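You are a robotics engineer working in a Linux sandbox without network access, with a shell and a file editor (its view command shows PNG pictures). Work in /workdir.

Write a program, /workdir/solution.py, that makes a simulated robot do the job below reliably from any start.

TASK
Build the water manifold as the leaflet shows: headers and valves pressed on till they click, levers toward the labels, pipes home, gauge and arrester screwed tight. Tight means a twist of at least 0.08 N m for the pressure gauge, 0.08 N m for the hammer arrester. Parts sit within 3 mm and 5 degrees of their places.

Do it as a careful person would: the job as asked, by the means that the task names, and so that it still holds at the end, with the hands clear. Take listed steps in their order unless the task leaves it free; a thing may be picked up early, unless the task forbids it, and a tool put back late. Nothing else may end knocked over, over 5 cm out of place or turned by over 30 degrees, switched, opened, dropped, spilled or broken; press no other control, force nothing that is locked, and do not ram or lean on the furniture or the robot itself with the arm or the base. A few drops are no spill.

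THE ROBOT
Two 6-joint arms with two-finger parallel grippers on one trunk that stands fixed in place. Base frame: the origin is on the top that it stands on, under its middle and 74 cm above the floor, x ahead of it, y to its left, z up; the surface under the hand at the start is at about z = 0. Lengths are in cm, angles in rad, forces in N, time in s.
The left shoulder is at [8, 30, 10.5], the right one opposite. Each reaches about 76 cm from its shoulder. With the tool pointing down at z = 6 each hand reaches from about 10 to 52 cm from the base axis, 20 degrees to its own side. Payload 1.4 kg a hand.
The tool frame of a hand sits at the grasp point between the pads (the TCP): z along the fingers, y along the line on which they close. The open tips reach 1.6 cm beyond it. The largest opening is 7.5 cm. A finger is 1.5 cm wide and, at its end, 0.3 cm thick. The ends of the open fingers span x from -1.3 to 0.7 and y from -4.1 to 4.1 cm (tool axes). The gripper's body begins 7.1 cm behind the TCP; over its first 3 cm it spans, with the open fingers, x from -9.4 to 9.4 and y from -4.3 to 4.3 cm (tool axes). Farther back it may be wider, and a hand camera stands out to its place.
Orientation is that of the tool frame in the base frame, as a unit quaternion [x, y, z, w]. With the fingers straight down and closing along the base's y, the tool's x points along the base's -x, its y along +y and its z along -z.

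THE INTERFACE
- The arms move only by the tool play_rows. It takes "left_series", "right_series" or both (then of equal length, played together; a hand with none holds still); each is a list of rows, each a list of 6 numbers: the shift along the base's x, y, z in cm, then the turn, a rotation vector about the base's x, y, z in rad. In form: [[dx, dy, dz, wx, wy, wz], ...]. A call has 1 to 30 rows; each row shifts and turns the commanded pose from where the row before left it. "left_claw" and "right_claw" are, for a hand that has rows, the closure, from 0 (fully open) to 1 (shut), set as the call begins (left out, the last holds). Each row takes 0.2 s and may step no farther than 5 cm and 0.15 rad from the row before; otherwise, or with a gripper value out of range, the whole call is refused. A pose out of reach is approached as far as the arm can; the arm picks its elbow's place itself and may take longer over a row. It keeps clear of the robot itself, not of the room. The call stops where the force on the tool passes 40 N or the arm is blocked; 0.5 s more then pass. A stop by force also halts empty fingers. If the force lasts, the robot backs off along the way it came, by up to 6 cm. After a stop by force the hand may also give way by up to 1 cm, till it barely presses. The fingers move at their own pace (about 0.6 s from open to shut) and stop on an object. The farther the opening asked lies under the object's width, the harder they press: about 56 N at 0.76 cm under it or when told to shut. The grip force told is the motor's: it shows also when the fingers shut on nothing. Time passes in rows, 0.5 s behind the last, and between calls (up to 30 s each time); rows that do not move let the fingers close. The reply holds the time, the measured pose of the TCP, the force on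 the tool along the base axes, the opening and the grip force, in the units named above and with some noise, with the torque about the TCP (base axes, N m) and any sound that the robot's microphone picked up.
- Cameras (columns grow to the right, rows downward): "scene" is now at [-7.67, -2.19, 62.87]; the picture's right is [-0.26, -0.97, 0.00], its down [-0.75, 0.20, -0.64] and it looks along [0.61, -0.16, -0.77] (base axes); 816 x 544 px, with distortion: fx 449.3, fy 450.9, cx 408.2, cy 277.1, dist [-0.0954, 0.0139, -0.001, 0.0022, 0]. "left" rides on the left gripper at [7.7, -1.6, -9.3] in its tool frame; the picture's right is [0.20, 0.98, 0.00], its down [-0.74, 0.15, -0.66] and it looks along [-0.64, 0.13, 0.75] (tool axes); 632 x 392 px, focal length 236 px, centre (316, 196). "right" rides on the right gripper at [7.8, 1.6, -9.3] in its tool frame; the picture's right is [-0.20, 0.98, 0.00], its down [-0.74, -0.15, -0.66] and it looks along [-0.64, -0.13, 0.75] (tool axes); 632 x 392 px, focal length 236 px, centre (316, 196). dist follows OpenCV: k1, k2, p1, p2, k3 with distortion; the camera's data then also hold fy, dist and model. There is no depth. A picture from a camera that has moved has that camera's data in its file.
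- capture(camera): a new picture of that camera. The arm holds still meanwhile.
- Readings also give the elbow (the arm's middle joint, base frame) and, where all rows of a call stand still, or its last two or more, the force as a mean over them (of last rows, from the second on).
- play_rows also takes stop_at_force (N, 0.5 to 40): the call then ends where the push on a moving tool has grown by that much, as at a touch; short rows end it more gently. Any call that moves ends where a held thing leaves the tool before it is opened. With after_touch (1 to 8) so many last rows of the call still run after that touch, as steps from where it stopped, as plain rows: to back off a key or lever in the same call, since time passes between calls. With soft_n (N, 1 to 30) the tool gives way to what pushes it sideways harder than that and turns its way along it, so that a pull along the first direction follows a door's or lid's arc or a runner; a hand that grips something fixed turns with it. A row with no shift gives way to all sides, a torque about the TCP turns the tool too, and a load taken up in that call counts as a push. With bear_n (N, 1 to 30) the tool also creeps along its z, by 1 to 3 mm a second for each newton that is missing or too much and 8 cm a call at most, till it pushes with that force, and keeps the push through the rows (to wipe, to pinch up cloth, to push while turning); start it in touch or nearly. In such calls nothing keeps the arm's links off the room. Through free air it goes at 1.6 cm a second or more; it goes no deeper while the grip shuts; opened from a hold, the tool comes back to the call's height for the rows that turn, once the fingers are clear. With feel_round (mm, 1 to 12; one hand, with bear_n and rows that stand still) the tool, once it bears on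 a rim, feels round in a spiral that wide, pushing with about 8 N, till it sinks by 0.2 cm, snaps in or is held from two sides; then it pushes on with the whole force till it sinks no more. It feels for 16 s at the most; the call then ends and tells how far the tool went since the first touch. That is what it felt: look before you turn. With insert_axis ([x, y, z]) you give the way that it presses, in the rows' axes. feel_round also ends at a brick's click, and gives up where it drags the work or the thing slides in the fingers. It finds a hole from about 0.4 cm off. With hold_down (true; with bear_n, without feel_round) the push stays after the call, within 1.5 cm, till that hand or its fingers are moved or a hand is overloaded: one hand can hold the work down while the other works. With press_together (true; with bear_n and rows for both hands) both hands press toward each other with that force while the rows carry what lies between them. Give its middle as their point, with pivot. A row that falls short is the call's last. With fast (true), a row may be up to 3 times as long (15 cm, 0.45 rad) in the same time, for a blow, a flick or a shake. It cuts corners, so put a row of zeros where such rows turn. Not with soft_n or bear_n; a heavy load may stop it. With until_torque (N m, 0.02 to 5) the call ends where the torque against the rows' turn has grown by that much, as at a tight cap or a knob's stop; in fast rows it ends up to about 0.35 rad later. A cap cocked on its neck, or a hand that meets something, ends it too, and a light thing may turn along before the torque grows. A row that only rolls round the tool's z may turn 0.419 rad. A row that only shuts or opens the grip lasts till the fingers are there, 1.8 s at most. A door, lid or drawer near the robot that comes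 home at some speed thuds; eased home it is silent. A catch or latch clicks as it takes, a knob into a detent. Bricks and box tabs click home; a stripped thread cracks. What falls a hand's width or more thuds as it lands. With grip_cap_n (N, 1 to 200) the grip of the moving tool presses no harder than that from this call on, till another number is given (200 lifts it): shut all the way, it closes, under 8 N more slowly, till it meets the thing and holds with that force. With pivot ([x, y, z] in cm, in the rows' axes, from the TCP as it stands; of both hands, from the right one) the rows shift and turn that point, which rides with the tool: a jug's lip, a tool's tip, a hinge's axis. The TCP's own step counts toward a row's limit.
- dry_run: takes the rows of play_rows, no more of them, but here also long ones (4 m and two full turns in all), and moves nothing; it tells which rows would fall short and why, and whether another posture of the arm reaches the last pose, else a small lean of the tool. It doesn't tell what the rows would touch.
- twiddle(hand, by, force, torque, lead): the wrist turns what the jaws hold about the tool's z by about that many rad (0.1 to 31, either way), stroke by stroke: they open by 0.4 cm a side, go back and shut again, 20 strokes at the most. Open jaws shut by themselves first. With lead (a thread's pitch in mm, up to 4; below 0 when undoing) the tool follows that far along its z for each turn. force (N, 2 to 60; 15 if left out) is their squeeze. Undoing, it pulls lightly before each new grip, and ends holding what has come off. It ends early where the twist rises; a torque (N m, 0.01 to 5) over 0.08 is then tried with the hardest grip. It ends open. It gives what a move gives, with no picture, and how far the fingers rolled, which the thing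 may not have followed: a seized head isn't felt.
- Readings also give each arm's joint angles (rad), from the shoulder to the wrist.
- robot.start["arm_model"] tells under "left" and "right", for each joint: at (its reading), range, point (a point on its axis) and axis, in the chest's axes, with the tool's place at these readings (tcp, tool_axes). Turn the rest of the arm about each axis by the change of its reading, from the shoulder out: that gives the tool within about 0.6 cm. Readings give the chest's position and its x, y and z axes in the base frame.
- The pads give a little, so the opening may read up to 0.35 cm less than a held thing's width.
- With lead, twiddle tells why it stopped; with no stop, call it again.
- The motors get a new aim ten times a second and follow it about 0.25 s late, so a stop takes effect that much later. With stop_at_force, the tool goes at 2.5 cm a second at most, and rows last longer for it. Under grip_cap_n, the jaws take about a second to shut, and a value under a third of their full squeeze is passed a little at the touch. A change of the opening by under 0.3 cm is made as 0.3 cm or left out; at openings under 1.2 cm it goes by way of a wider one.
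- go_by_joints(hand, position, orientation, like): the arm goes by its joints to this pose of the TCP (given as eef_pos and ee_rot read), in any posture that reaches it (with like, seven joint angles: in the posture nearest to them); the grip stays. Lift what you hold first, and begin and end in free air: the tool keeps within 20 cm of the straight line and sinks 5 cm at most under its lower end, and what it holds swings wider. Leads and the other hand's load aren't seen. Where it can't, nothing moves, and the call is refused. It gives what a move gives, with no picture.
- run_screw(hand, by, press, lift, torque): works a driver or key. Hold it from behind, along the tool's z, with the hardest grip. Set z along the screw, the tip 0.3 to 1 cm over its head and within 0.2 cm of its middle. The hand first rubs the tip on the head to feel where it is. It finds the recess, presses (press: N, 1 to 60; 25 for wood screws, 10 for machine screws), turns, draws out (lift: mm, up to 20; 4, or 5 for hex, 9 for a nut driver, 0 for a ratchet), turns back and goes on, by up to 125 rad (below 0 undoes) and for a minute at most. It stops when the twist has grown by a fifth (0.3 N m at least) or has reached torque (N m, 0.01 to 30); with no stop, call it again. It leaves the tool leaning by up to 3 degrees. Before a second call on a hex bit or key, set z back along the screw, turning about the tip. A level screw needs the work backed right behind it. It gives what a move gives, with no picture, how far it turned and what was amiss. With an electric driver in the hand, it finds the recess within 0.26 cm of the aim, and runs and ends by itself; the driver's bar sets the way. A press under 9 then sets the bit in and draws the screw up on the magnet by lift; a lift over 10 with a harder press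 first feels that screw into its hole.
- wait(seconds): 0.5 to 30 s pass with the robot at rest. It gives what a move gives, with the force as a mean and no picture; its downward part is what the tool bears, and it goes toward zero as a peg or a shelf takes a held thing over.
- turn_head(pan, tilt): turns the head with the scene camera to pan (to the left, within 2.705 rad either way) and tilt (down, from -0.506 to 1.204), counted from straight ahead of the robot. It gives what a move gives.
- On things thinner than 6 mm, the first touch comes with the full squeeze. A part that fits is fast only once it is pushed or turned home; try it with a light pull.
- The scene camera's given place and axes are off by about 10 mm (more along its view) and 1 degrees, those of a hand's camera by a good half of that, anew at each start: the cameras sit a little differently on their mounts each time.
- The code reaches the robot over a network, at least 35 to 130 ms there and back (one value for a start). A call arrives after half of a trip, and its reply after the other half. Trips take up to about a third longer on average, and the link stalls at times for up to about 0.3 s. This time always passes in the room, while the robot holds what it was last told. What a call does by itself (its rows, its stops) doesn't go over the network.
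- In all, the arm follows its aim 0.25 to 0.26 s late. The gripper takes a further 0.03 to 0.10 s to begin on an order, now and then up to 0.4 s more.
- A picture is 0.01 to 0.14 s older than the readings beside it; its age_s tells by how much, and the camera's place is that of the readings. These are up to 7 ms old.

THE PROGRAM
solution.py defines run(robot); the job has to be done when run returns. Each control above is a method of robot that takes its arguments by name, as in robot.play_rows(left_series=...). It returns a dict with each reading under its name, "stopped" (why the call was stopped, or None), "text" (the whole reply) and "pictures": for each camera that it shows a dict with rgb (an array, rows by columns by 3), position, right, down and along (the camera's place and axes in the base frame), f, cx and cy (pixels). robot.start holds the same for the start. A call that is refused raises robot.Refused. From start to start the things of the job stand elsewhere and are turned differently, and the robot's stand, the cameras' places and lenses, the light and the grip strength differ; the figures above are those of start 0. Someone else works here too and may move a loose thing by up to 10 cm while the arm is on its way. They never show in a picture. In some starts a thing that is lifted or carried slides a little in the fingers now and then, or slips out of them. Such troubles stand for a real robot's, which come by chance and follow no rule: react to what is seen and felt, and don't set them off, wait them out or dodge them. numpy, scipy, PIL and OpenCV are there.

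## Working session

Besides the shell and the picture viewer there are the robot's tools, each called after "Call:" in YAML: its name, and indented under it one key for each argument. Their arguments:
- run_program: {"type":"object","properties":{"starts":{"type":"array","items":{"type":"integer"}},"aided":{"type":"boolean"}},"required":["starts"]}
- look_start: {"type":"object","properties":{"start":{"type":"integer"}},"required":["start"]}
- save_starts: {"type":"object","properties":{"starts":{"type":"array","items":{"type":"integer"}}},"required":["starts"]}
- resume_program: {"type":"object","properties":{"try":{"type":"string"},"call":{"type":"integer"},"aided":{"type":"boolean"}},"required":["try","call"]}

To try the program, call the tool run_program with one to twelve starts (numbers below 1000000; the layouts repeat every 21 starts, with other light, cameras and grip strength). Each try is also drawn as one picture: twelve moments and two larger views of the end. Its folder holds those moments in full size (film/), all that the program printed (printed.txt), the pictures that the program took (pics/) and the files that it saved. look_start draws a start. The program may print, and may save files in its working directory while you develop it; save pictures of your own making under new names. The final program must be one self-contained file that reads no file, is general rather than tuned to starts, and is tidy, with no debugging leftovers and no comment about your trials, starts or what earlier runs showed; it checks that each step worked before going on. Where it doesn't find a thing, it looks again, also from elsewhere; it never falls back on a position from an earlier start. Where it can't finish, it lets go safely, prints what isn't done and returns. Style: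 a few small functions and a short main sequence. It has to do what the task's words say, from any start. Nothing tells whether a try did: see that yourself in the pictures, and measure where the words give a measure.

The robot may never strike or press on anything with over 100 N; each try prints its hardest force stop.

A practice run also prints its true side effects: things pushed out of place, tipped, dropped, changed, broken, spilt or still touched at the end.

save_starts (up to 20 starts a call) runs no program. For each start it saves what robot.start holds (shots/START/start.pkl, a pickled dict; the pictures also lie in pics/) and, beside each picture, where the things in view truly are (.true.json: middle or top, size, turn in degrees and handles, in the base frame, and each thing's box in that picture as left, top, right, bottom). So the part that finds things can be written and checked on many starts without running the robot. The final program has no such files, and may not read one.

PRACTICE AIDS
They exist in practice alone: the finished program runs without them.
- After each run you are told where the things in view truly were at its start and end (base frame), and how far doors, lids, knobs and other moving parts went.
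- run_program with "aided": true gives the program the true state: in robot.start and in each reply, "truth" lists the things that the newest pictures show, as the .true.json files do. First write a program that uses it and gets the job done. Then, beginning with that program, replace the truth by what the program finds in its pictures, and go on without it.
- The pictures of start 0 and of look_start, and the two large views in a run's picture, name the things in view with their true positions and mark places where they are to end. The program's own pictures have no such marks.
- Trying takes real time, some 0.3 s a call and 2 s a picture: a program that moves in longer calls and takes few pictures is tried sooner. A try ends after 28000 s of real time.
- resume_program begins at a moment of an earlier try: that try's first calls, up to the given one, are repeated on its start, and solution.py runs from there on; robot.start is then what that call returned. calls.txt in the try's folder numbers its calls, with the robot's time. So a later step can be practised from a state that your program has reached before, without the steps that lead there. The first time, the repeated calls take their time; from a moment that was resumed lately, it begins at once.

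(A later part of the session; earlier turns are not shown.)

Call:
run_program:
  starts: [5]
  aided: true

```text
start 5: the program ran to its end; ended at 37 s after 486 calls; force stops 0; side effects: none; picture: runs/017_start5/film.png
truly, at the start (base frame, cm): blue plastic pipe middle [40.8, -35.0, 5.4], turned -90.0 degrees; blue plastic pipe middle [40.8, -41.0, 5.4], turned -90.0 degrees; blue plastic pipe middle [40.8, -47.0, 5.4], turned -90.0 degrees; white plastic pipe middle [47.8, -35.0, 5.4], turned -90.0 degrees; red plastic pipe middle [47.8, -41.0, 5.4], turned -90.0 degrees; red plastic pipe middle [47.8, -47.0, 5.4], turned -90.0 degrees; cold water header middle [36.1, 13.5, 3.7], turned 0.0 degrees; pressure gauge middle [31.0, 30.5, 3.2], turned -45.0 degrees; blue lever valve middle [20.3, -18.0, 2.0], turned 171.0 degrees; blue lever valve middle [22.3, -36.0, 2.0], turned 0.0 degrees; blue lever valve middle [30.7, -56.0, 1.1], turned -95.0 degrees; blue lever valve middle [31.3, -34.0, 4.3], turned -90.0 degrees; hot water header middle [31.6, 21.6, 2.5], turned -173.0 degrees; hammer arrester middle [44.2, 28.7, 2.1], turned 90.0 degrees; red lever valve middle [43.6, -55.1, 1.3], turned -82.0 degrees; red lever valve middle [35.9, -37.2, 2.0], turned -178.0 degrees
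truly, at the end (base frame, cm): blue plastic pipe middle [40.8, -35.0, 5.4], turned -90.0 degrees; blue plastic pipe middle [40.8, -41.0, 5.4], turned -90.0 degrees; blue plastic pipe middle [40.8, -47.0, 5.4], turned -90.0 degrees; white plastic pipe middle [47.8, -35.0, 5.4], turned -90.0 degrees; cold water header middle [36.1, 13.5, 3.7], turned 0.0 degrees; pressure gauge middle [31.0, 30.5, 3.2], turned -45.0 degrees; blue lever valve middle [20.3, -18.0, 2.0], turned 171.0 degrees; blue lever valve middle [22.3, -36.0, 2.0], turned 0.0 degrees; blue lever valve middle [30.7, -56.0, 1.1], turned -95.0 degrees; blue lever valve middle [31.3, -34.0, 4.3], turned -90.0 degrees; hot water header middle [31.6, 21.6, 2.5], turned -173.0 degrees; hammer arrester middle [44.2, 28.7, 2.1], turned 90.0 degrees; red lever valve middle [43.6, -55.1, 1.3], turned -82.0 degrees; red lever valve middle [35.9, -37.2, 2.0], turned -178.0 degrees; plumbing parts board middle [36.3, -10.0, 1.4], turned -90.0 degrees; manifold mounting plate middle [36.3, -10.0, 2.7], turned -90.0 degrees
right hand would fall short: row 18, 19, 20, 21, 22, 23, 24 (row 18: the arm would meet the robot's body; short by 0.6 cm and 0.017 rad; no clear posture reaches the last pose from here; it does with the tool turned by [0.454, -0.262, 0.0] rad about the base axes)
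```

```bash
cd /workdir; ls; wc -l src/* dev/*; cat dev/build.sh; cat src/10_math.py src/15_kin.py src/20_body.py
```

```text
__pycache__
dev
pics
runs
shots
solution.py
src
src_bak1
start0
v
       74 src/10_math.py
       47 src/15_kin.py
      106 src/20_body.py
      118 src/30_kit.py
      156 src/40_view.py
      167 src/45_find.py
      163 src/50_arm.py
       19 src/55_seats.py
      238 src/60_bench.py
      165 src/70_plan.py
      295 src/80_steps.py
       76 src/90_main.py
        3 dev/build.sh
        8 dev/c1.py
       18 dev/c2.py
       15 dev/c3.py
       26 dev/cam.py
        0 dev/closeup
       14 dev/crop.py
       14 dev/dv.py
       44 dev/dv2.py
       24 dev/e1.py
       24 dev/e2.py
        4 dev/ed.py
       45 dev/ev.py
       34 dev/ev2.py
       28 dev/ev3.py
        7 dev/ev4.py
       28 dev/ex1.py
       31 dev/ex2.py
       35 dev/ex3.py
       46 dev/ex4.py
       17 dev/ex5.py
       22 dev/ex6.py
       53 dev/exbase.py
       16 dev/f1.py
       43 dev/f2.py
       32 dev/f3.py
       10 dev/f4.py
       22 dev/fake.py
       23 dev/g1.py
       24 dev/g2.py
       10 dev/g3.py
       17 dev/g4.py
       69 dev/geo.py
        2 dev/h4.pkl
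       96 dev/hooks.py
        8 dev/k1.py
       13 dev/k2.py
       12 dev/k3.py
       15 dev/k4.py
       12 dev/k5.py
       19 dev/k6.py
       21 dev/k7.py
       12 dev/k8.py
       86 dev/kin.py
       26 dev/kin0.py
        6 dev/l1.py
        3 dev/lg.sh
       21 dev/mont.py
       25 dev/p1.py
       12 dev/p2.py
       39 dev/p3.py
       33 dev/p4.py
       58 dev/parts0.py
       11 dev/r1.py
        1 dev/resume.txt
       12 dev/s1.py
       10 dev/s2.py
       21 dev/s3.py
       33 dev/s4.py
        5 dev/s5.py
       12 dev/s6.py
       12 dev/t1.py
       23 dev/t2.py
       14 dev/t3.py
       17 dev/t4.py
       69 dev/t5.py
       21 dev/t6.py
       18 dev/t7.py
       21 dev/t8.py
       11 dev/t9.py
    10043 dev/tracks.pkl
     9382 dev/tracks2.pkl
      123 dev/trk0.py
       38 dev/trk1.py
        0 dev/txt.py
    91421 dev/views6.pkl
        6 dev/whoami.py
   114273 total
#!/bin/bash
# usage: build.sh [extra dev files...]; with no arguments builds the clean solution
cd /workdir; cat src/*.py "$@" > solution.py; python3 -m py_compile solution.py && wc -l solution.py
"""Builds the kitchen water manifold. Lengths are in cm and angles in rad; poses are 4 x 4 matrices."""
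from dataclasses import dataclass, replace
from functools import cached_property, lru_cache
from itertools import product
from types import SimpleNamespace

import cv2
import numpy as np
from scipy.optimize import least_squares
from scipy.spatial import ConvexHull
from scipy.spatial.transform import Rotation

# ---------------------------------------------------------------- poses

EX, EY, EZ = np.eye(3)
HERE = np.eye(4)
DEG = np.pi / 180
norm = np.linalg.norm


def unit(v):
    v = np.asarray(v, float)
    return v / (norm(v) + 1e-12)


def rot(v):
    a = norm(v) + 1e-12
    x, y, z = np.asarray(v) / a
    K = np.array([[0, -z, y], [z, 0, -x], [-y, x, 0]])
    return np.eye(3) + np.sin(a) * K + (1 - np.cos(a)) * K @ K


def rotvec(R):
    return Rotation.from_matrix(R).as_rotvec()


def pose(R, p=(0, 0, 0)):
    T = np.eye(4)
    T[:3, :3], T[:3, 3] = R, p
    return T


def shift(p):
    return pose(np.eye(3), p)


def turn(v, about=(0, 0, 0)):
    R = rot(v)
    return pose(R, about - R @ about)


def inv(T):
    return pose(T[:3, :3].T, -T[:3, :3].T @ T[:3, 3])


def apply(T, pts):
    return np.asarray(pts, float) @ T[:3, :3].T + T[:3, 3]


def frame(p, z, x):
    """The pose at p with this z axis, and its x axis as near to x as can be."""
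    z = unit(z)
    x = unit(x - z * np.dot(x, z))
    return pose(np.column_stack([x, np.cross(z, x), z]), p)


def step_between(A, B):
    return np.r_[B[:3, 3] - A[:3, 3], rotvec(B[:3, :3] @ A[:3, :3].T)]


def angle(a, b):
    return np.arccos(np.clip(np.dot(unit(a), unit(b)), -1, 1))


# ---------------------------------------------------------------- kinematics

SIDE = {"left": -1.0, "right": 1.0}
Q_LOW = np.array([-2.583, -1.536, 0.035, -1.536, 0.035, -2.059])
Q_HIGH = np.array([3.019, 2.059, 3.054, 1.536, 3.107, 2.059])
UPPER, FORE, FORE_BEND = 26.4, np.hypot(24.5, 6.0), np.arctan2(6.0, 24.5)
WRIST, DOWN = np.array([-4.4, 0, -16.63]), np.diag([-1.0, 1.0, -1.0])


def links(hand, q):
    """The tool's pose, and the places of shoulder, elbow, fourth joint and wrist."""
    s = SIDE[hand]
    R1 = rot(EZ * s * q[0])
    shoulder = np.array([6.0, -30 * s, 10.5]) + 2 * R1[:, 0]
    elbow = shoulder + UPPER * R1 @ (np.sin(q[1]), 0, np.cos(q[1]))
    fourth = elbow + FORE * R1 @ (np.sin(q[1] + q[2] - FORE_BEND), 0, np.cos(q[1] + q[2] - FORE_BEND))
    R4 = R1 @ rot(EY * (q[1] + q[2] + q[3] - np.pi))
    wrist = fourth - 7.4 * R4[:, 2]
    R = R4 @ rot(-EX * s * (q[4] - np.pi / 2)) @ rot(-EZ * s * q[5]) @ DOWN
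    return pose(R, wrist - R @ WRIST), (shoulder, elbow, fourth, wrist)


def forward(hand, q):
    return links(hand, q)[0]


def inverse(hand, T):
    """The joint angles for a tool pose, or for an array of them; a stretched arm where it is out of reach."""
    s, R = SIDE[hand], T[..., :3, :3] @ DOWN
    x, y, z = np.moveaxis(T[..., :3, :3] @ WRIST + T[..., :3, 3] - (6.0, -30 * s, 10.5), -1, 0)
    yaw = np.arctan2(y, x)
    cos, sin = np.cos(yaw)[..., None], np.sin(yaw)[..., None]
    ahead, aside = cos * R[..., 0, :] + sin * R[..., 1, :], cos * R[..., 1, :] - sin * R[..., 0, :]
    pitch, lean = np.arctan2(ahead[..., 2], R[..., 2, 2]), np.arcsin(np.clip(aside[..., 2], -1, 1))
    u, v = np.hypot(x, y) - 2 + 7.4 * np.sin(pitch), z + 7.4 * np.cos(pitch)
    c = np.clip((u * u + v * v - UPPER ** 2 - FORE ** 2) / (2 * UPPER * FORE), -1, 1)
    bend = np.arccos(c)
    q2, q3 = np.arctan2(u, v) - np.arctan2(FORE * np.sin(bend), UPPER + FORE * c), bend + FORE_BEND
    roll = np.arctan2(aside[..., 0], aside[..., 1])
    return np.stack([s * yaw, q2, q3, pitch + np.pi - q2 - q3, np.pi / 2 + s * lean, -s * roll], -1)


def leeway(q):
    """How far postures are from the joints' limits and from a stretched elbow."""
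    return np.minimum(np.minimum(q - Q_LOW, Q_HIGH - q).min(-1), q[..., 2] - FORE_BEND - 0.25)


# ---------------------------------------------------------------- shapes

# Each colour as (lightness, warmth, greenness); the last one stands for any background.
COLOURS = {"brass": (0, 1, 0.55), "copper": (0, 1, -0.48), "red": (0, 1, -1.4), "blue": (0, -0.5, -0.15),
           "wood": (0, 0.55, 0), "grey": (0, 0, 0), "white": (0.35, 0.15, 0), "dark": (-0.35, 0.1, 0),
           "cream": (0.3, 0.28, 0.14), "any": (0, 0.4, 0)}
BRASS, COPPER, RED, BLUE, WOOD, GREY, WHITE, DARK, CREAM, ANY = range(len(COLOURS))
SHADES = np.array(list(COLOURS.values()), np.float32)
ALONG_X, ALONG_Y = turn(90 * DEG * EY), turn(-90 * DEG * EX)


def lathe(outline, T=HERE, sides=24):
    """Corners of a round solid with this (radius, height) outline."""
    a = (np.arange(sides) + 0.5) * 2 * np.pi / sides
    k = 2 / (1 + np.cos(np.pi / sides))
    return apply(T, np.vstack([np.c_[k * r * np.cos(a), k * r * np.sin(a), 0 * a + z] for r, z in outline]))


def rod(r, z0, z1, T=HERE, sides=24):
    return lathe([(r, z0), (r, z1)], T, sides)


def box(x, y, z, bevel=0.0):
    lo, hi = np.array([x, y, z], float).T
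    signs = np.array(list(product((-1, 1), repeat=3)))
    cuts = bevel * (1 - np.eye(3)) if bevel else [0.0]
    return np.vstack([(lo + hi) / 2 + signs * ((hi - lo) / 2 - cut) for cut in cuts])


class Body:
    """A rigid thing made of convex solids, each given as (colour, corners)."""

    def __init__(self, solids):
        self.solids = solids
        self.colour = np.array([c for c, _ in solids])
        self.verts = np.vstack([p for _, p in solids])
        planes, edges, first, v0, f0 = [], [], [], 0, 0
        for k, (_, pts) in enumerate(solids):
            hull = ConvexHull(pts)
            eq, face = np.unique(hull.equations.round(5), axis=0, return_inverse=True)
            face = face.ravel()
            i, j = np.nonzero(face[:, None] < face[hull.neighbors])
            edges.append(np.c_[hull.simplices[i, (j + 1) % 3] + v0, hull.simplices[i, (j + 2) % 3] + v0,
                               face[i] + f0, face[hull.neighbors[i, j]] + f0, 0 * i + k])
            planes.append(eq)
            first.append(f0)
            v0, f0 = v0 + len(pts), f0 + len(eq)
        self.planes, self.edges = np.vstack(planes).astype(np.float32), np.vstack(edges)
        self.first = np.array(first)
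        self.lo, self.hi = self.verts.min(0), self.verts.max(0)
        self.mid = (self.lo + self.hi) / 2

    def cast(self, eye, rays):
        """For each ray, how far along it the body begins (inf if it misses) and with which solid."""
        far, solid = np.full(len(rays), np.inf), np.zeros(len(rays), int)
        a, b = (self.lo - eye) / (rays + 1e-12), (self.hi - eye) / (rays + 1e-12)
        near = np.maximum(np.minimum(a, b).max(1), 0) <= np.maximum(a, b).min(1)
        if near.any():
            slope = np.float32(rays[near]) @ self.planes[:, :3].T + np.float32(1e-12)
            t = -np.float32(self.planes[:, :3] @ eye + self.planes[:, 3]) / slope
            enter = np.maximum.reduceat(np.where(slope < 0, t, 0), self.first, axis=1)
            leave = np.minimum.reduceat(np.where(slope > 0, t, np.inf), self.first, axis=1)
            enter[enter >= leave] = np.inf
            far[near], solid[near] = enter.min(1), enter.argmin(1)
        return far, solid

    def gap(self, pts, within=3.0):
        """About how far points lie outside the body; beyond 'within', its bounding box stands for it."""
        gap = norm(np.maximum(np.maximum(self.lo - pts, pts - self.hi), 0), axis=1)
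        near = gap < within
        if near.any():
            d = np.float32(pts[near]) @ self.planes[:, :3].T + self.planes[:, 3]
            gap[near] = np.maximum.reduceat(d, self.first, axis=1).min(1)
        return gap

    @cached_property
    def wire(self):
        """Points along the edges, about half a centimetre apart."""
        a, b = self.verts[self.edges[:, 0]], self.verts[self.edges[:, 1]]
        pts = np.vstack([self.verts] + [np.linspace(p, q, int(norm(q - p) / 0.6) + 2) for p, q in zip(a, b)])
        return pts[np.unique((pts / 0.4).round(), axis=0, return_index=True)[1]]

    def rim(self, eye, spacing):
        """Points on the solids' outlines as seen from eye, with their edges."""
        facing = self.planes[:, :3] @ eye + self.planes[:, 3] > 0
        edges = self.edges[facing[self.edges[:, 2]] != facing[self.edges[:, 3]]]
        a, b = self.verts[edges[:, 0]], self.verts[edges[:, 1]]
        span = norm(np.cross(a - eye, b - eye), axis=1) / norm(a - eye, axis=1) / norm(b - eye, axis=1) + 1e-9
        ends = np.cumsum(span)
        at = np.arange(spacing / 2, span.sum() - 1e-6, spacing)
        k = np.searchsorted(ends, at)
        return b[k] + (a - b)[k] * ((ends[k] - at) / span[k])[:, None], edges[k]


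def clearance(things, scene, enough=3.0):
    """About the smallest gap between two scenes, each a list of (body, pose); 'enough' if it is wider."""
    least = enough
    for (a, A), (b, B) in product(things, scene):
        for p, q, T in ((a, b, inv(B) @ A), (b, a, inv(A) @ B)):
            pts = apply(T, p.verts)
            if max((pts.min(0) - q.hi).max(), (q.lo - pts.max(0)).max()) > least:
                break
            least = min(least, q.gap(apply(T, p.wire), max(least, 0.01)).min())
    return least
```

```bash
cd /workdir; cat src/30_kit.py src/50_arm.py src/55_seats.py
```

```text
# ---------------------------------------------------------------- the kit
# A part's frame has its origin under the part and is turned as the part sits on the plate: x away from the
# labels, y toward the inlets. The plate's frame has its origin in the middle of its top.

PITCH = 5.5
BOARD_TOP, PLATE_TOP = 0.9, 1.8
COLD_ROW, HOT_ROW, FIRST_OUTLET = -3.5, 6.5, 8.8
RACK_HOLES = [(x, y, BOARD_TOP - PLATE_TOP) for x in (4.5, 11.5) for y in (-25, -31, -37)]


def stud_at(outlets):
    return -PITCH * (outlets - 1) - 6.3


def header_body(band, outlets):
    axis, stud = shift(1.6 * EZ) @ ALONG_Y, stud_at(outlets)
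    solids = [(COPPER, rod(1.4, stud + 4.6, 2.8, axis)), (band, rod(1.4, stud + 3.0, stud + 4.6, axis)),
              (COPPER, rod(1.4, stud + 1.4, stud + 3.0, axis)), (COPPER, rod(1.1, 5.6, 7.6, axis)),
              (BRASS, box((-1.6, 1.6), (2.8, 5.6), (0, 3.2), 0.2)),
              (BRASS, box((-1.6, 1.6), (stud - 1.4, stud + 1.4), (0, 3.2), 0.2)),
              (BRASS, rod(0.47, 3.2, 4.35, shift(stud * EY), 16))]
    for k in range(outlets):
        at = shift(-PITCH * k * EY)
        solids += [(COPPER, lathe([(0.78, 3.35), (0.78, 5.5), (0.68, 5.6)], at, 16)), (COPPER, rod(1, 2, 3.35, at, 16))]
    return Body(solids)


def valve_body(lever):
    return Body([(WHITE, rod(1.15, 0, 0.3)), (WHITE, rod(1.15, 6.5, 6.8)),
                 (BRASS, rod(1.16, 0.3, 2.4)), (BRASS, rod(1.16, 4.4, 6.5)),
                 (BRASS, lathe([(1.0, 2.4), (1.1, 3.4), (1.0, 4.4)], sides=16)),
                 (BRASS, rod(0.5, -1.8, -0.9, shift(3.4 * EZ) @ ALONG_X, 12)),
                 (lever, box((-2.22, -1.8), (-0.7, 0.7), (2.7, 6.4), 0.12))])


def plate_body():
    def label(colour, x, y, height, width):
        return colour, box((x - height / 2, x + height / 2), (y - width / 2, y + width / 2), (-0.01, 0.005))

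    solids = [(GREY, box((-10, 10), (-18, 18), (-0.4, 0)))]
    for row, outlets, colour in ((COLD_ROW, 4, BLUE), (HOT_ROW, 2, RED)):
        stud = FIRST_OUTLET + stud_at(outlets)
        solids += [label(CREAM, row - 3.8, FIRST_OUTLET - PITCH * k, 1.85, 4.65) for k in range(outlets)]
        solids += [label(colour, row - 3.8, stud, 2.0, 5.0)]
        prong = [(1.45, 0), (1.95, 0), (1.45, 2.13), (1.7, 2.72), (1.95, 2.72)]
        for y, side in product((FIRST_OUTLET + 2.2, stud + 2.0), (-1, 1)):
            solids.append((WHITE, np.array([(row + side * x, y + b, z) for x, z in prong for b in (-0.58, 0.58)])))
    return Body(solids)


def fixture_bodies():
    """What comes with the plate, in its frame: table, board, pipe rack, pegs and leaflet."""
    top = BOARD_TOP - PLATE_TOP
    pegs = [(x, y) for x in (-12.5, -5) for y in (-24, -31, -38)] + [(-6, 38), (6, 38)]
    leaflet = [(x, y, z) for x, z in ((17.6, -PLATE_TOP), (30, 26), (42, -PLATE_TOP)) for y in (-21, 21)]
    return [Body([solid]) for solid in (
        (WOOD, box((-46, 38), (-58, 58), (-6, -PLATE_TOP))), (WOOD, box((-17.5, 17.5), (-44, 44), (-PLATE_TOP, top))),
        (WOOD, box((2.5, 13.5), (-39.5, -22.5), (top, top + 1.8))), (WHITE, np.array(leaflet)),
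        *((WOOD, rod(0.65, top, top + 1.0, shift((x, y, 0)), 8)) for x, y in pegs))]


@lru_cache(None)
def finger_body(width):
    """The fingers and the palm, in the tool's frame."""
    levels = ((1.6, 0, 0.3, -0.43), (-0.74, 0.03, 0.66, -2.37), (-5.2, 0.42, 2.45, -6.7), (-6.1, 0.45, 2.45, -7.7))
    solids = []
    for side in (-1, 1):
        rings = [[(x, side * (width / 2 + y), z) for x in (0.7, back) for y in ys] for z, *ys, back in levels]
        solids += [(DARK, np.array(a + b)) for a, b in zip(rings, rings[1:])]
    return Body(solids + [(ANY, box((-9.4, 0.75), (-width / 2 - 2.5, -width / 2 + 2.5), (-7.4, -6.2))),
                          (ANY, box((-9.4, -4), (width / 2 - 2.5, width / 2 + 2.5), (-7.4, -6.2))),
                          (ANY, box((-7.5, -1.2), (-4.9, 4.9), (-10.1, -7)))])


@lru_cache(None)
def hand_body(width):
    """All of the hand, with its camera and wrist."""
    return Body(finger_body(width).solids + [(ANY, box((6, 9.4), (-3.2, 3.2), (-13, -7.1))),
                                             (ANY, box((-9.4, 9.4), (-4.3, 4.3), (-15, -10.1))),
                                             (ANY, rod(4, -20.5, -15, shift(WRIST[0] * EX), 8))])


@dataclass(eq=False)
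class Kind:
    """A sort of part: its shape, the colour to look for, and the ways in which it may rest."""
    name: str
    family: str
    body: Body
    key: int
    rests: tuple
    weight: float
    round: bool = False


FIXTURES = fixture_bodies()
LINKS = [Body([(DARK, rod(4.2, -3.5, length + 3.5, sides=8))]) for length in (7, UPPER, FORE, 7.4)]
TRUNK = [(Body([(DARK, solid)]), HERE) for solid in (
    rod(3, 0, 60, shift((-3, 0, 0)), 8), box((-6, 7), (-25, 25), (0, 3)),
    *(rod(6, 0, 8, shift((6, y, 0)), 12) for y in (-30, 30)))]
UPRIGHT, ON_END = HERE, turn(np.pi * EX)
HEADER_RESTS = (UPRIGHT, ALONG_X, inv(ALONG_X))
VALVE_RESTS = (turn(-13 * DEG * EY) @ ALONG_Y, turn(-167 * DEG * EY) @ ALONG_Y, UPRIGHT, ON_END)
NUT = (BRASS, rod(1.03, 0, 1.3))
PLATE = Kind("mounting plate", "plate", plate_body(), BLUE, (UPRIGHT,), 0)
COLD = Kind("cold water header", "header", header_body(BLUE, 4), BLUE, HEADER_RESTS, 6.3)
HOT = Kind("hot water header", "header", header_body(RED, 2), RED, HEADER_RESTS, 5.2)
GAUGE = Kind("pressure gauge", "gauge", Body([
    (WHITE, rod(2.29, 4.5, 4.6, sides=36)), (DARK, rod(2.5, 2.4, 4.55, sides=36)), NUT,
    (BRASS, rod(0.52, 1.3, 2.4, sides=12))]), GREY, (UPRIGHT, ON_END, ALONG_X), 1.4, True)
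ARRESTER = Kind("hammer arrester", "arrester", Body([
    (COPPER, lathe([(0.8, 1.3), (1.24, 2.0), (1.24, 8.45), (0.37, 9.4)])), NUT]), COPPER, (ALONG_X, UPRIGHT), 1.6, True)
BLUE_VALVE, RED_VALVE = (Kind(name + " lever valve", "valve", valve_body(colour), BRASS, VALVE_RESTS, 1.3)
                         for name, colour in (("blue", BLUE), ("red", RED)))
BLUE_PIPE, RED_PIPE, WHITE_PIPE = (
    Kind(name + " plastic pipe", "pipe", Body([(colour, rod(0.8, 0, 9))]), min(colour, GREY), (UPRIGHT, ALONG_X), 0.1, True)
    for name, colour in (("blue", BLUE), ("red", RED), ("white", WHITE)))


# ---------------------------------------------------------------- the arms

OPEN = 7.5
BAND = np.array([0.007, 0.019, 0.020, 0.023, 0.017, 0.013])  # how far friction lets each joint trail its aim
STIFFNESS = np.array([8000, 8000, 8000, 1000, 1000, 1000])  # N cm a rad
PARKED = {"left": np.array([-0.55, 0.0, 1.75, 1.35, np.pi / 2, 0]), "right": np.array([-1.65, 0.35, 1.4, 1.35, np.pi / 2, 0])}


class Setback(Exception):
    """A step didn't work out."""


class Arm:
    """One arm. Postures q are joint angles as they are read; poses are true ones, as far as they are known."""

    def __init__(self, robot, hand):
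        self.robot, self.hand = robot, hand
        self.base, self.bias = HERE, np.zeros(6)
        self.tare, self.sag = 1.0, np.zeros(6)  # what the arm's own weight adds, in N at the tool and in each joint
        self.held = self.grip = None  # held is a Part, with its pose in the tool's frame
        self.clicked, self.shunned = False, []  # shunned are postures in which something went wrong
        self.note(robot.start)
        self.told_mount = self.mount = inv(self.told) @ View(robot.start["pictures"][hand]).T
        self.relax()

    def note(self, reply):
        self.reply, self.width = reply, reply[self.hand + "_width"]
        self.told = pose(Rotation.from_quat(reply[self.hand + "_ee_rot"]).as_matrix(), reply[self.hand + "_eef_pos"])

    @property
    def q(self):
        return inverse(self.hand, self.told)

    @property
    def pose(self):
        return self.pose_at(self.q)

    def pose_at(self, q):
        return self.base @ forward(self.hand, q + self.bias)

    def posture_for(self, T):
        return inverse(self.hand, inv(self.base) @ T) - self.bias

    def shape(self, q, first_link=0):
        """The arm in a posture as a scene: the hand, what it holds, and the links from first_link on."""
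        T, joints = links(self.hand, q + self.bias)
        T, joints = self.base @ T, apply(self.base, [joints[0] - 7 * EZ, *joints])
        load = [(self.held.kind.body, T @ self.held.T)] if self.held else []
        bones = [(body, frame(a, b - a, np.cross(b - a, (1, 2, 0.1)))) for body, a, b in zip(LINKS, joints, joints[1:])]
        return [(hand_body(round(self.width, 1)), T), *load, *bones[first_link:]]

    def capture(self):
        """A picture from the hand's camera, placed in the tool's frame."""
        view = View(self.robot.capture(camera=self.hand)["pictures"][self.hand])
        self.told, view.T = view.T @ inv(self.told_mount), self.mount
        return view

    def lead(self, q, point=(0, 0, 0)):
        """How far its aim must lead each of the soft joints to hold up one newton at a point of the tool's frame."""
        heights = np.array([apply(forward(self.hand, q + e), point)[2] for e in 1e-4 * np.eye(7, 6)])
        return (heights[:6] - heights[6]) / 1e-4 / STIFFNESS

    def aim_for(self, q, push=0.0):
        """The command that keeps the arm in a posture, bearing its load and pushing down with a force."""
        load = self.held.kind.weight * self.lead(q, self.held.place) if self.held else 0
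        aim = q + load + (self.tare - push) * self.lead(q) + self.sag
        return forward(self.hand, np.clip(aim, Q_LOW + 0.01, Q_HIGH - 0.01))

    def relax(self):
        """Aims the arm afresh at where it is, so that it presses on nothing."""
        self.aim = self.aim_for(self.q)
        try:
            self.note(self.robot.go_by_joints(hand=self.hand, position=self.aim[:3, 3].tolist(),
                                              orientation=Rotation.from_matrix(self.aim[:3, :3]).as_quat().tolist()))
        except self.robot.Refused:
            self.aim = self.told

    def rows(self, rows, **options):
        """Plays rows; returns why they were cut short, if they were."""
        self.note(self.robot.play_rows(**{self.hand + "_series": np.asarray(rows, float).tolist()}, **options))
        text = self.reply["text"]
        self.clicked |= any("snap" in line or "click" in line for line in text.splitlines() if line.startswith("heard"))
        return self.reply["stopped"] or "out of reach" in text and "the arm is out of reach"

    def play(self, postures, push=0.0):
        """Aims at these postures one after the other."""
        rows = []
        for q in postures:
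            T = self.aim_for(q, push)
            step, self.aim = step_between(self.aim, T), T
            count = 1 + int(max(norm(step[:3]) / 4.8, norm(step[3:]) / 0.145))
            rows += [step / count] * count
        for k in range(0, len(rows), 30):
            stopped = self.rows(rows[k:k + 30])
            if stopped:
                self.relax()
                raise Setback(stopped)

    def follow(self, route, pace=1.0, push=0.0):
        """Goes smoothly through the postures of a route, leading each joint by its friction."""
        route = np.array([self.q, *np.clip(route, Q_LOW + 0.02, Q_HIGH - 0.02)])
        lengths = np.r_[0, np.cumsum(abs(np.diff(route, axis=0) * (1.2, 1.2, 1, 0.8, 0.8, 0.7)).max(1) + 1e-6)]
        count = 3 + int(lengths[-1] / (0.075 * pace))
        at = lengths[-1] * (1 - np.cos(np.pi * np.arange(count + 1) / count)) / 2
        path = np.column_stack([np.interp(at, lengths, joint) for joint in route.T])
        way = np.diff(path, axis=0) / np.diff(at)[:, None] * min(lengths[-1], 0.2)
        self.play(path[1:] + 0.9 * BAND * np.tanh(way / 0.006), push)

    def slide(self, T):
        """Goes to a pose along a straight line, as far as that is within reach."""
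        here = self.pose
        step = step_between(here, T)
        self.follow([self.posture_for(pose(rot(k * step[3:]) @ here[:3, :3], here[:3, 3] + k * step[:3]))
                     for k in (0.2, 0.4, 0.6, 0.8, 1)], 0.6)

    def settle(self, T, free=True, shake=1.5, swings=7, push=0.0):
        """Gets to a near pose exactly: a dying tremble frees the joints from their friction."""
        start, goal = self.q, self.posture_for(T)
        if leeway(goal) < -0.05:
            raise Setback("out of reach")
        tremble = np.outer(np.linspace(shake, 0.8, swings) * (-1) ** np.arange(swings), 1.07 * BAND * (1, 1, -1, 1, 1, 1))
        share = np.minimum(np.arange(1, 2 * swings + 1) / (1 if free else 1.4 * swings), 1)
        self.play([*(start + np.outer(share, goal - start) + np.repeat(tremble, 2, 0)), goal], push)
        if free:
            miss, lead = goal - self.q, self.lead(goal)
            extra = 0.5 * (miss / BAND ** 2) @ lead / ((lead / BAND ** 2) @ lead)
            self.tare = np.clip(self.tare + extra, -1, 3.5)
            self.sag = np.clip(self.sag + 0.7 * miss - extra * lead, -0.04, 0.04)

    def arrive(self, T, within):
        """Settles at a pose in free air, again if it misses."""
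        for _ in range(4):
            self.settle(T, True, 1.2, 4)
            if norm((self.pose - T)[:3, 3]) < within:
                return
        raise Setback("the %s hand doesn't get to its place" % self.hand)

    def hold(self, part, grip=None):
        self.held, self.grip, self.sag = part, grip, np.zeros(6)

    def set_width(self, width, **options):
        self.rows([np.zeros(6)], **{self.hand + "_claw": float(np.clip(1 - width / OPEN, 0, 1))}, **options)


def backed(T, distance):
    """Tool poses drawn back upward, square to the line on which the fingers close."""
    up, back = EZ - T[..., 2:3, 1] * T[..., :3, 1], np.array(T)
    back[..., :3, 3] += distance * up / norm(up, axis=-1, keepdims=True)
    return back


def calibrate(arm, sightings):
    """Fits the joints' offsets, the arm's stand and its camera's mount to pictures of the plate."""
    def errors(x):
        base, mount = shift(x[6:9]) @ turn(x[9:12], (30, -10, 0)), arm.finger_mount @ shift(x[12:15]) @ turn(x[15:])
        off = [s.weight @ step_between(s.plate, base @ forward(arm.hand, s.q + x[:6]) @ mount @ s.seen) for s in sightings]
        return np.concatenate([x / spread, *off]), base, mount

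    spread = np.r_[[0.04] * 6, 1, 1, 0.3, 0.004, 0.004, 0.015, [0.08] * 3, [0.006] * 3]
    x = least_squares(lambda x: errors(x)[0], np.zeros(18), x_scale=spread, loss="soft_l1", f_scale=2).x
    arm.bias, (_, arm.base, arm.mount) = x[:6], errors(x)


# ---------------------------------------------------------------- the job, in the leaflet's order

NUT_SEAT, VALVE_SEAT, PIPE_SEAT = 3.3, 3.38, 8.05
ENTRY = {"header": 2.72, "gauge": 1.05, "arrester": 1.05, "valve": 2.25, "pipe": 2.1}  # how far each goes in


def outlet(kind, row, number, height):
    return Part(kind, shift((row, FIRST_OUTLET - PITCH * number, height)))


SEATS = [outlet(HOT, HOT_ROW, 0, 0), outlet(COLD, COLD_ROW, 0, 0),
         Part(ARRESTER, shift((HOT_ROW, FIRST_OUTLET + stud_at(2), NUT_SEAT))),
         Part(GAUGE, shift((COLD_ROW, FIRST_OUTLET + stud_at(4), NUT_SEAT))),
         *(outlet(RED_VALVE, HOT_ROW, k, VALVE_SEAT) for k in range(2)),
         *(outlet(BLUE_VALVE, COLD_ROW, k, VALVE_SEAT) for k in range(4)),
         *(outlet(RED_PIPE, HOT_ROW, k, PIPE_SEAT) for k in range(2)),
         *(outlet(BLUE_PIPE, COLD_ROW, k, PIPE_SEAT) for k in range(3)), outlet(WHITE_PIPE, COLD_ROW, 3, PIPE_SEAT)]
```

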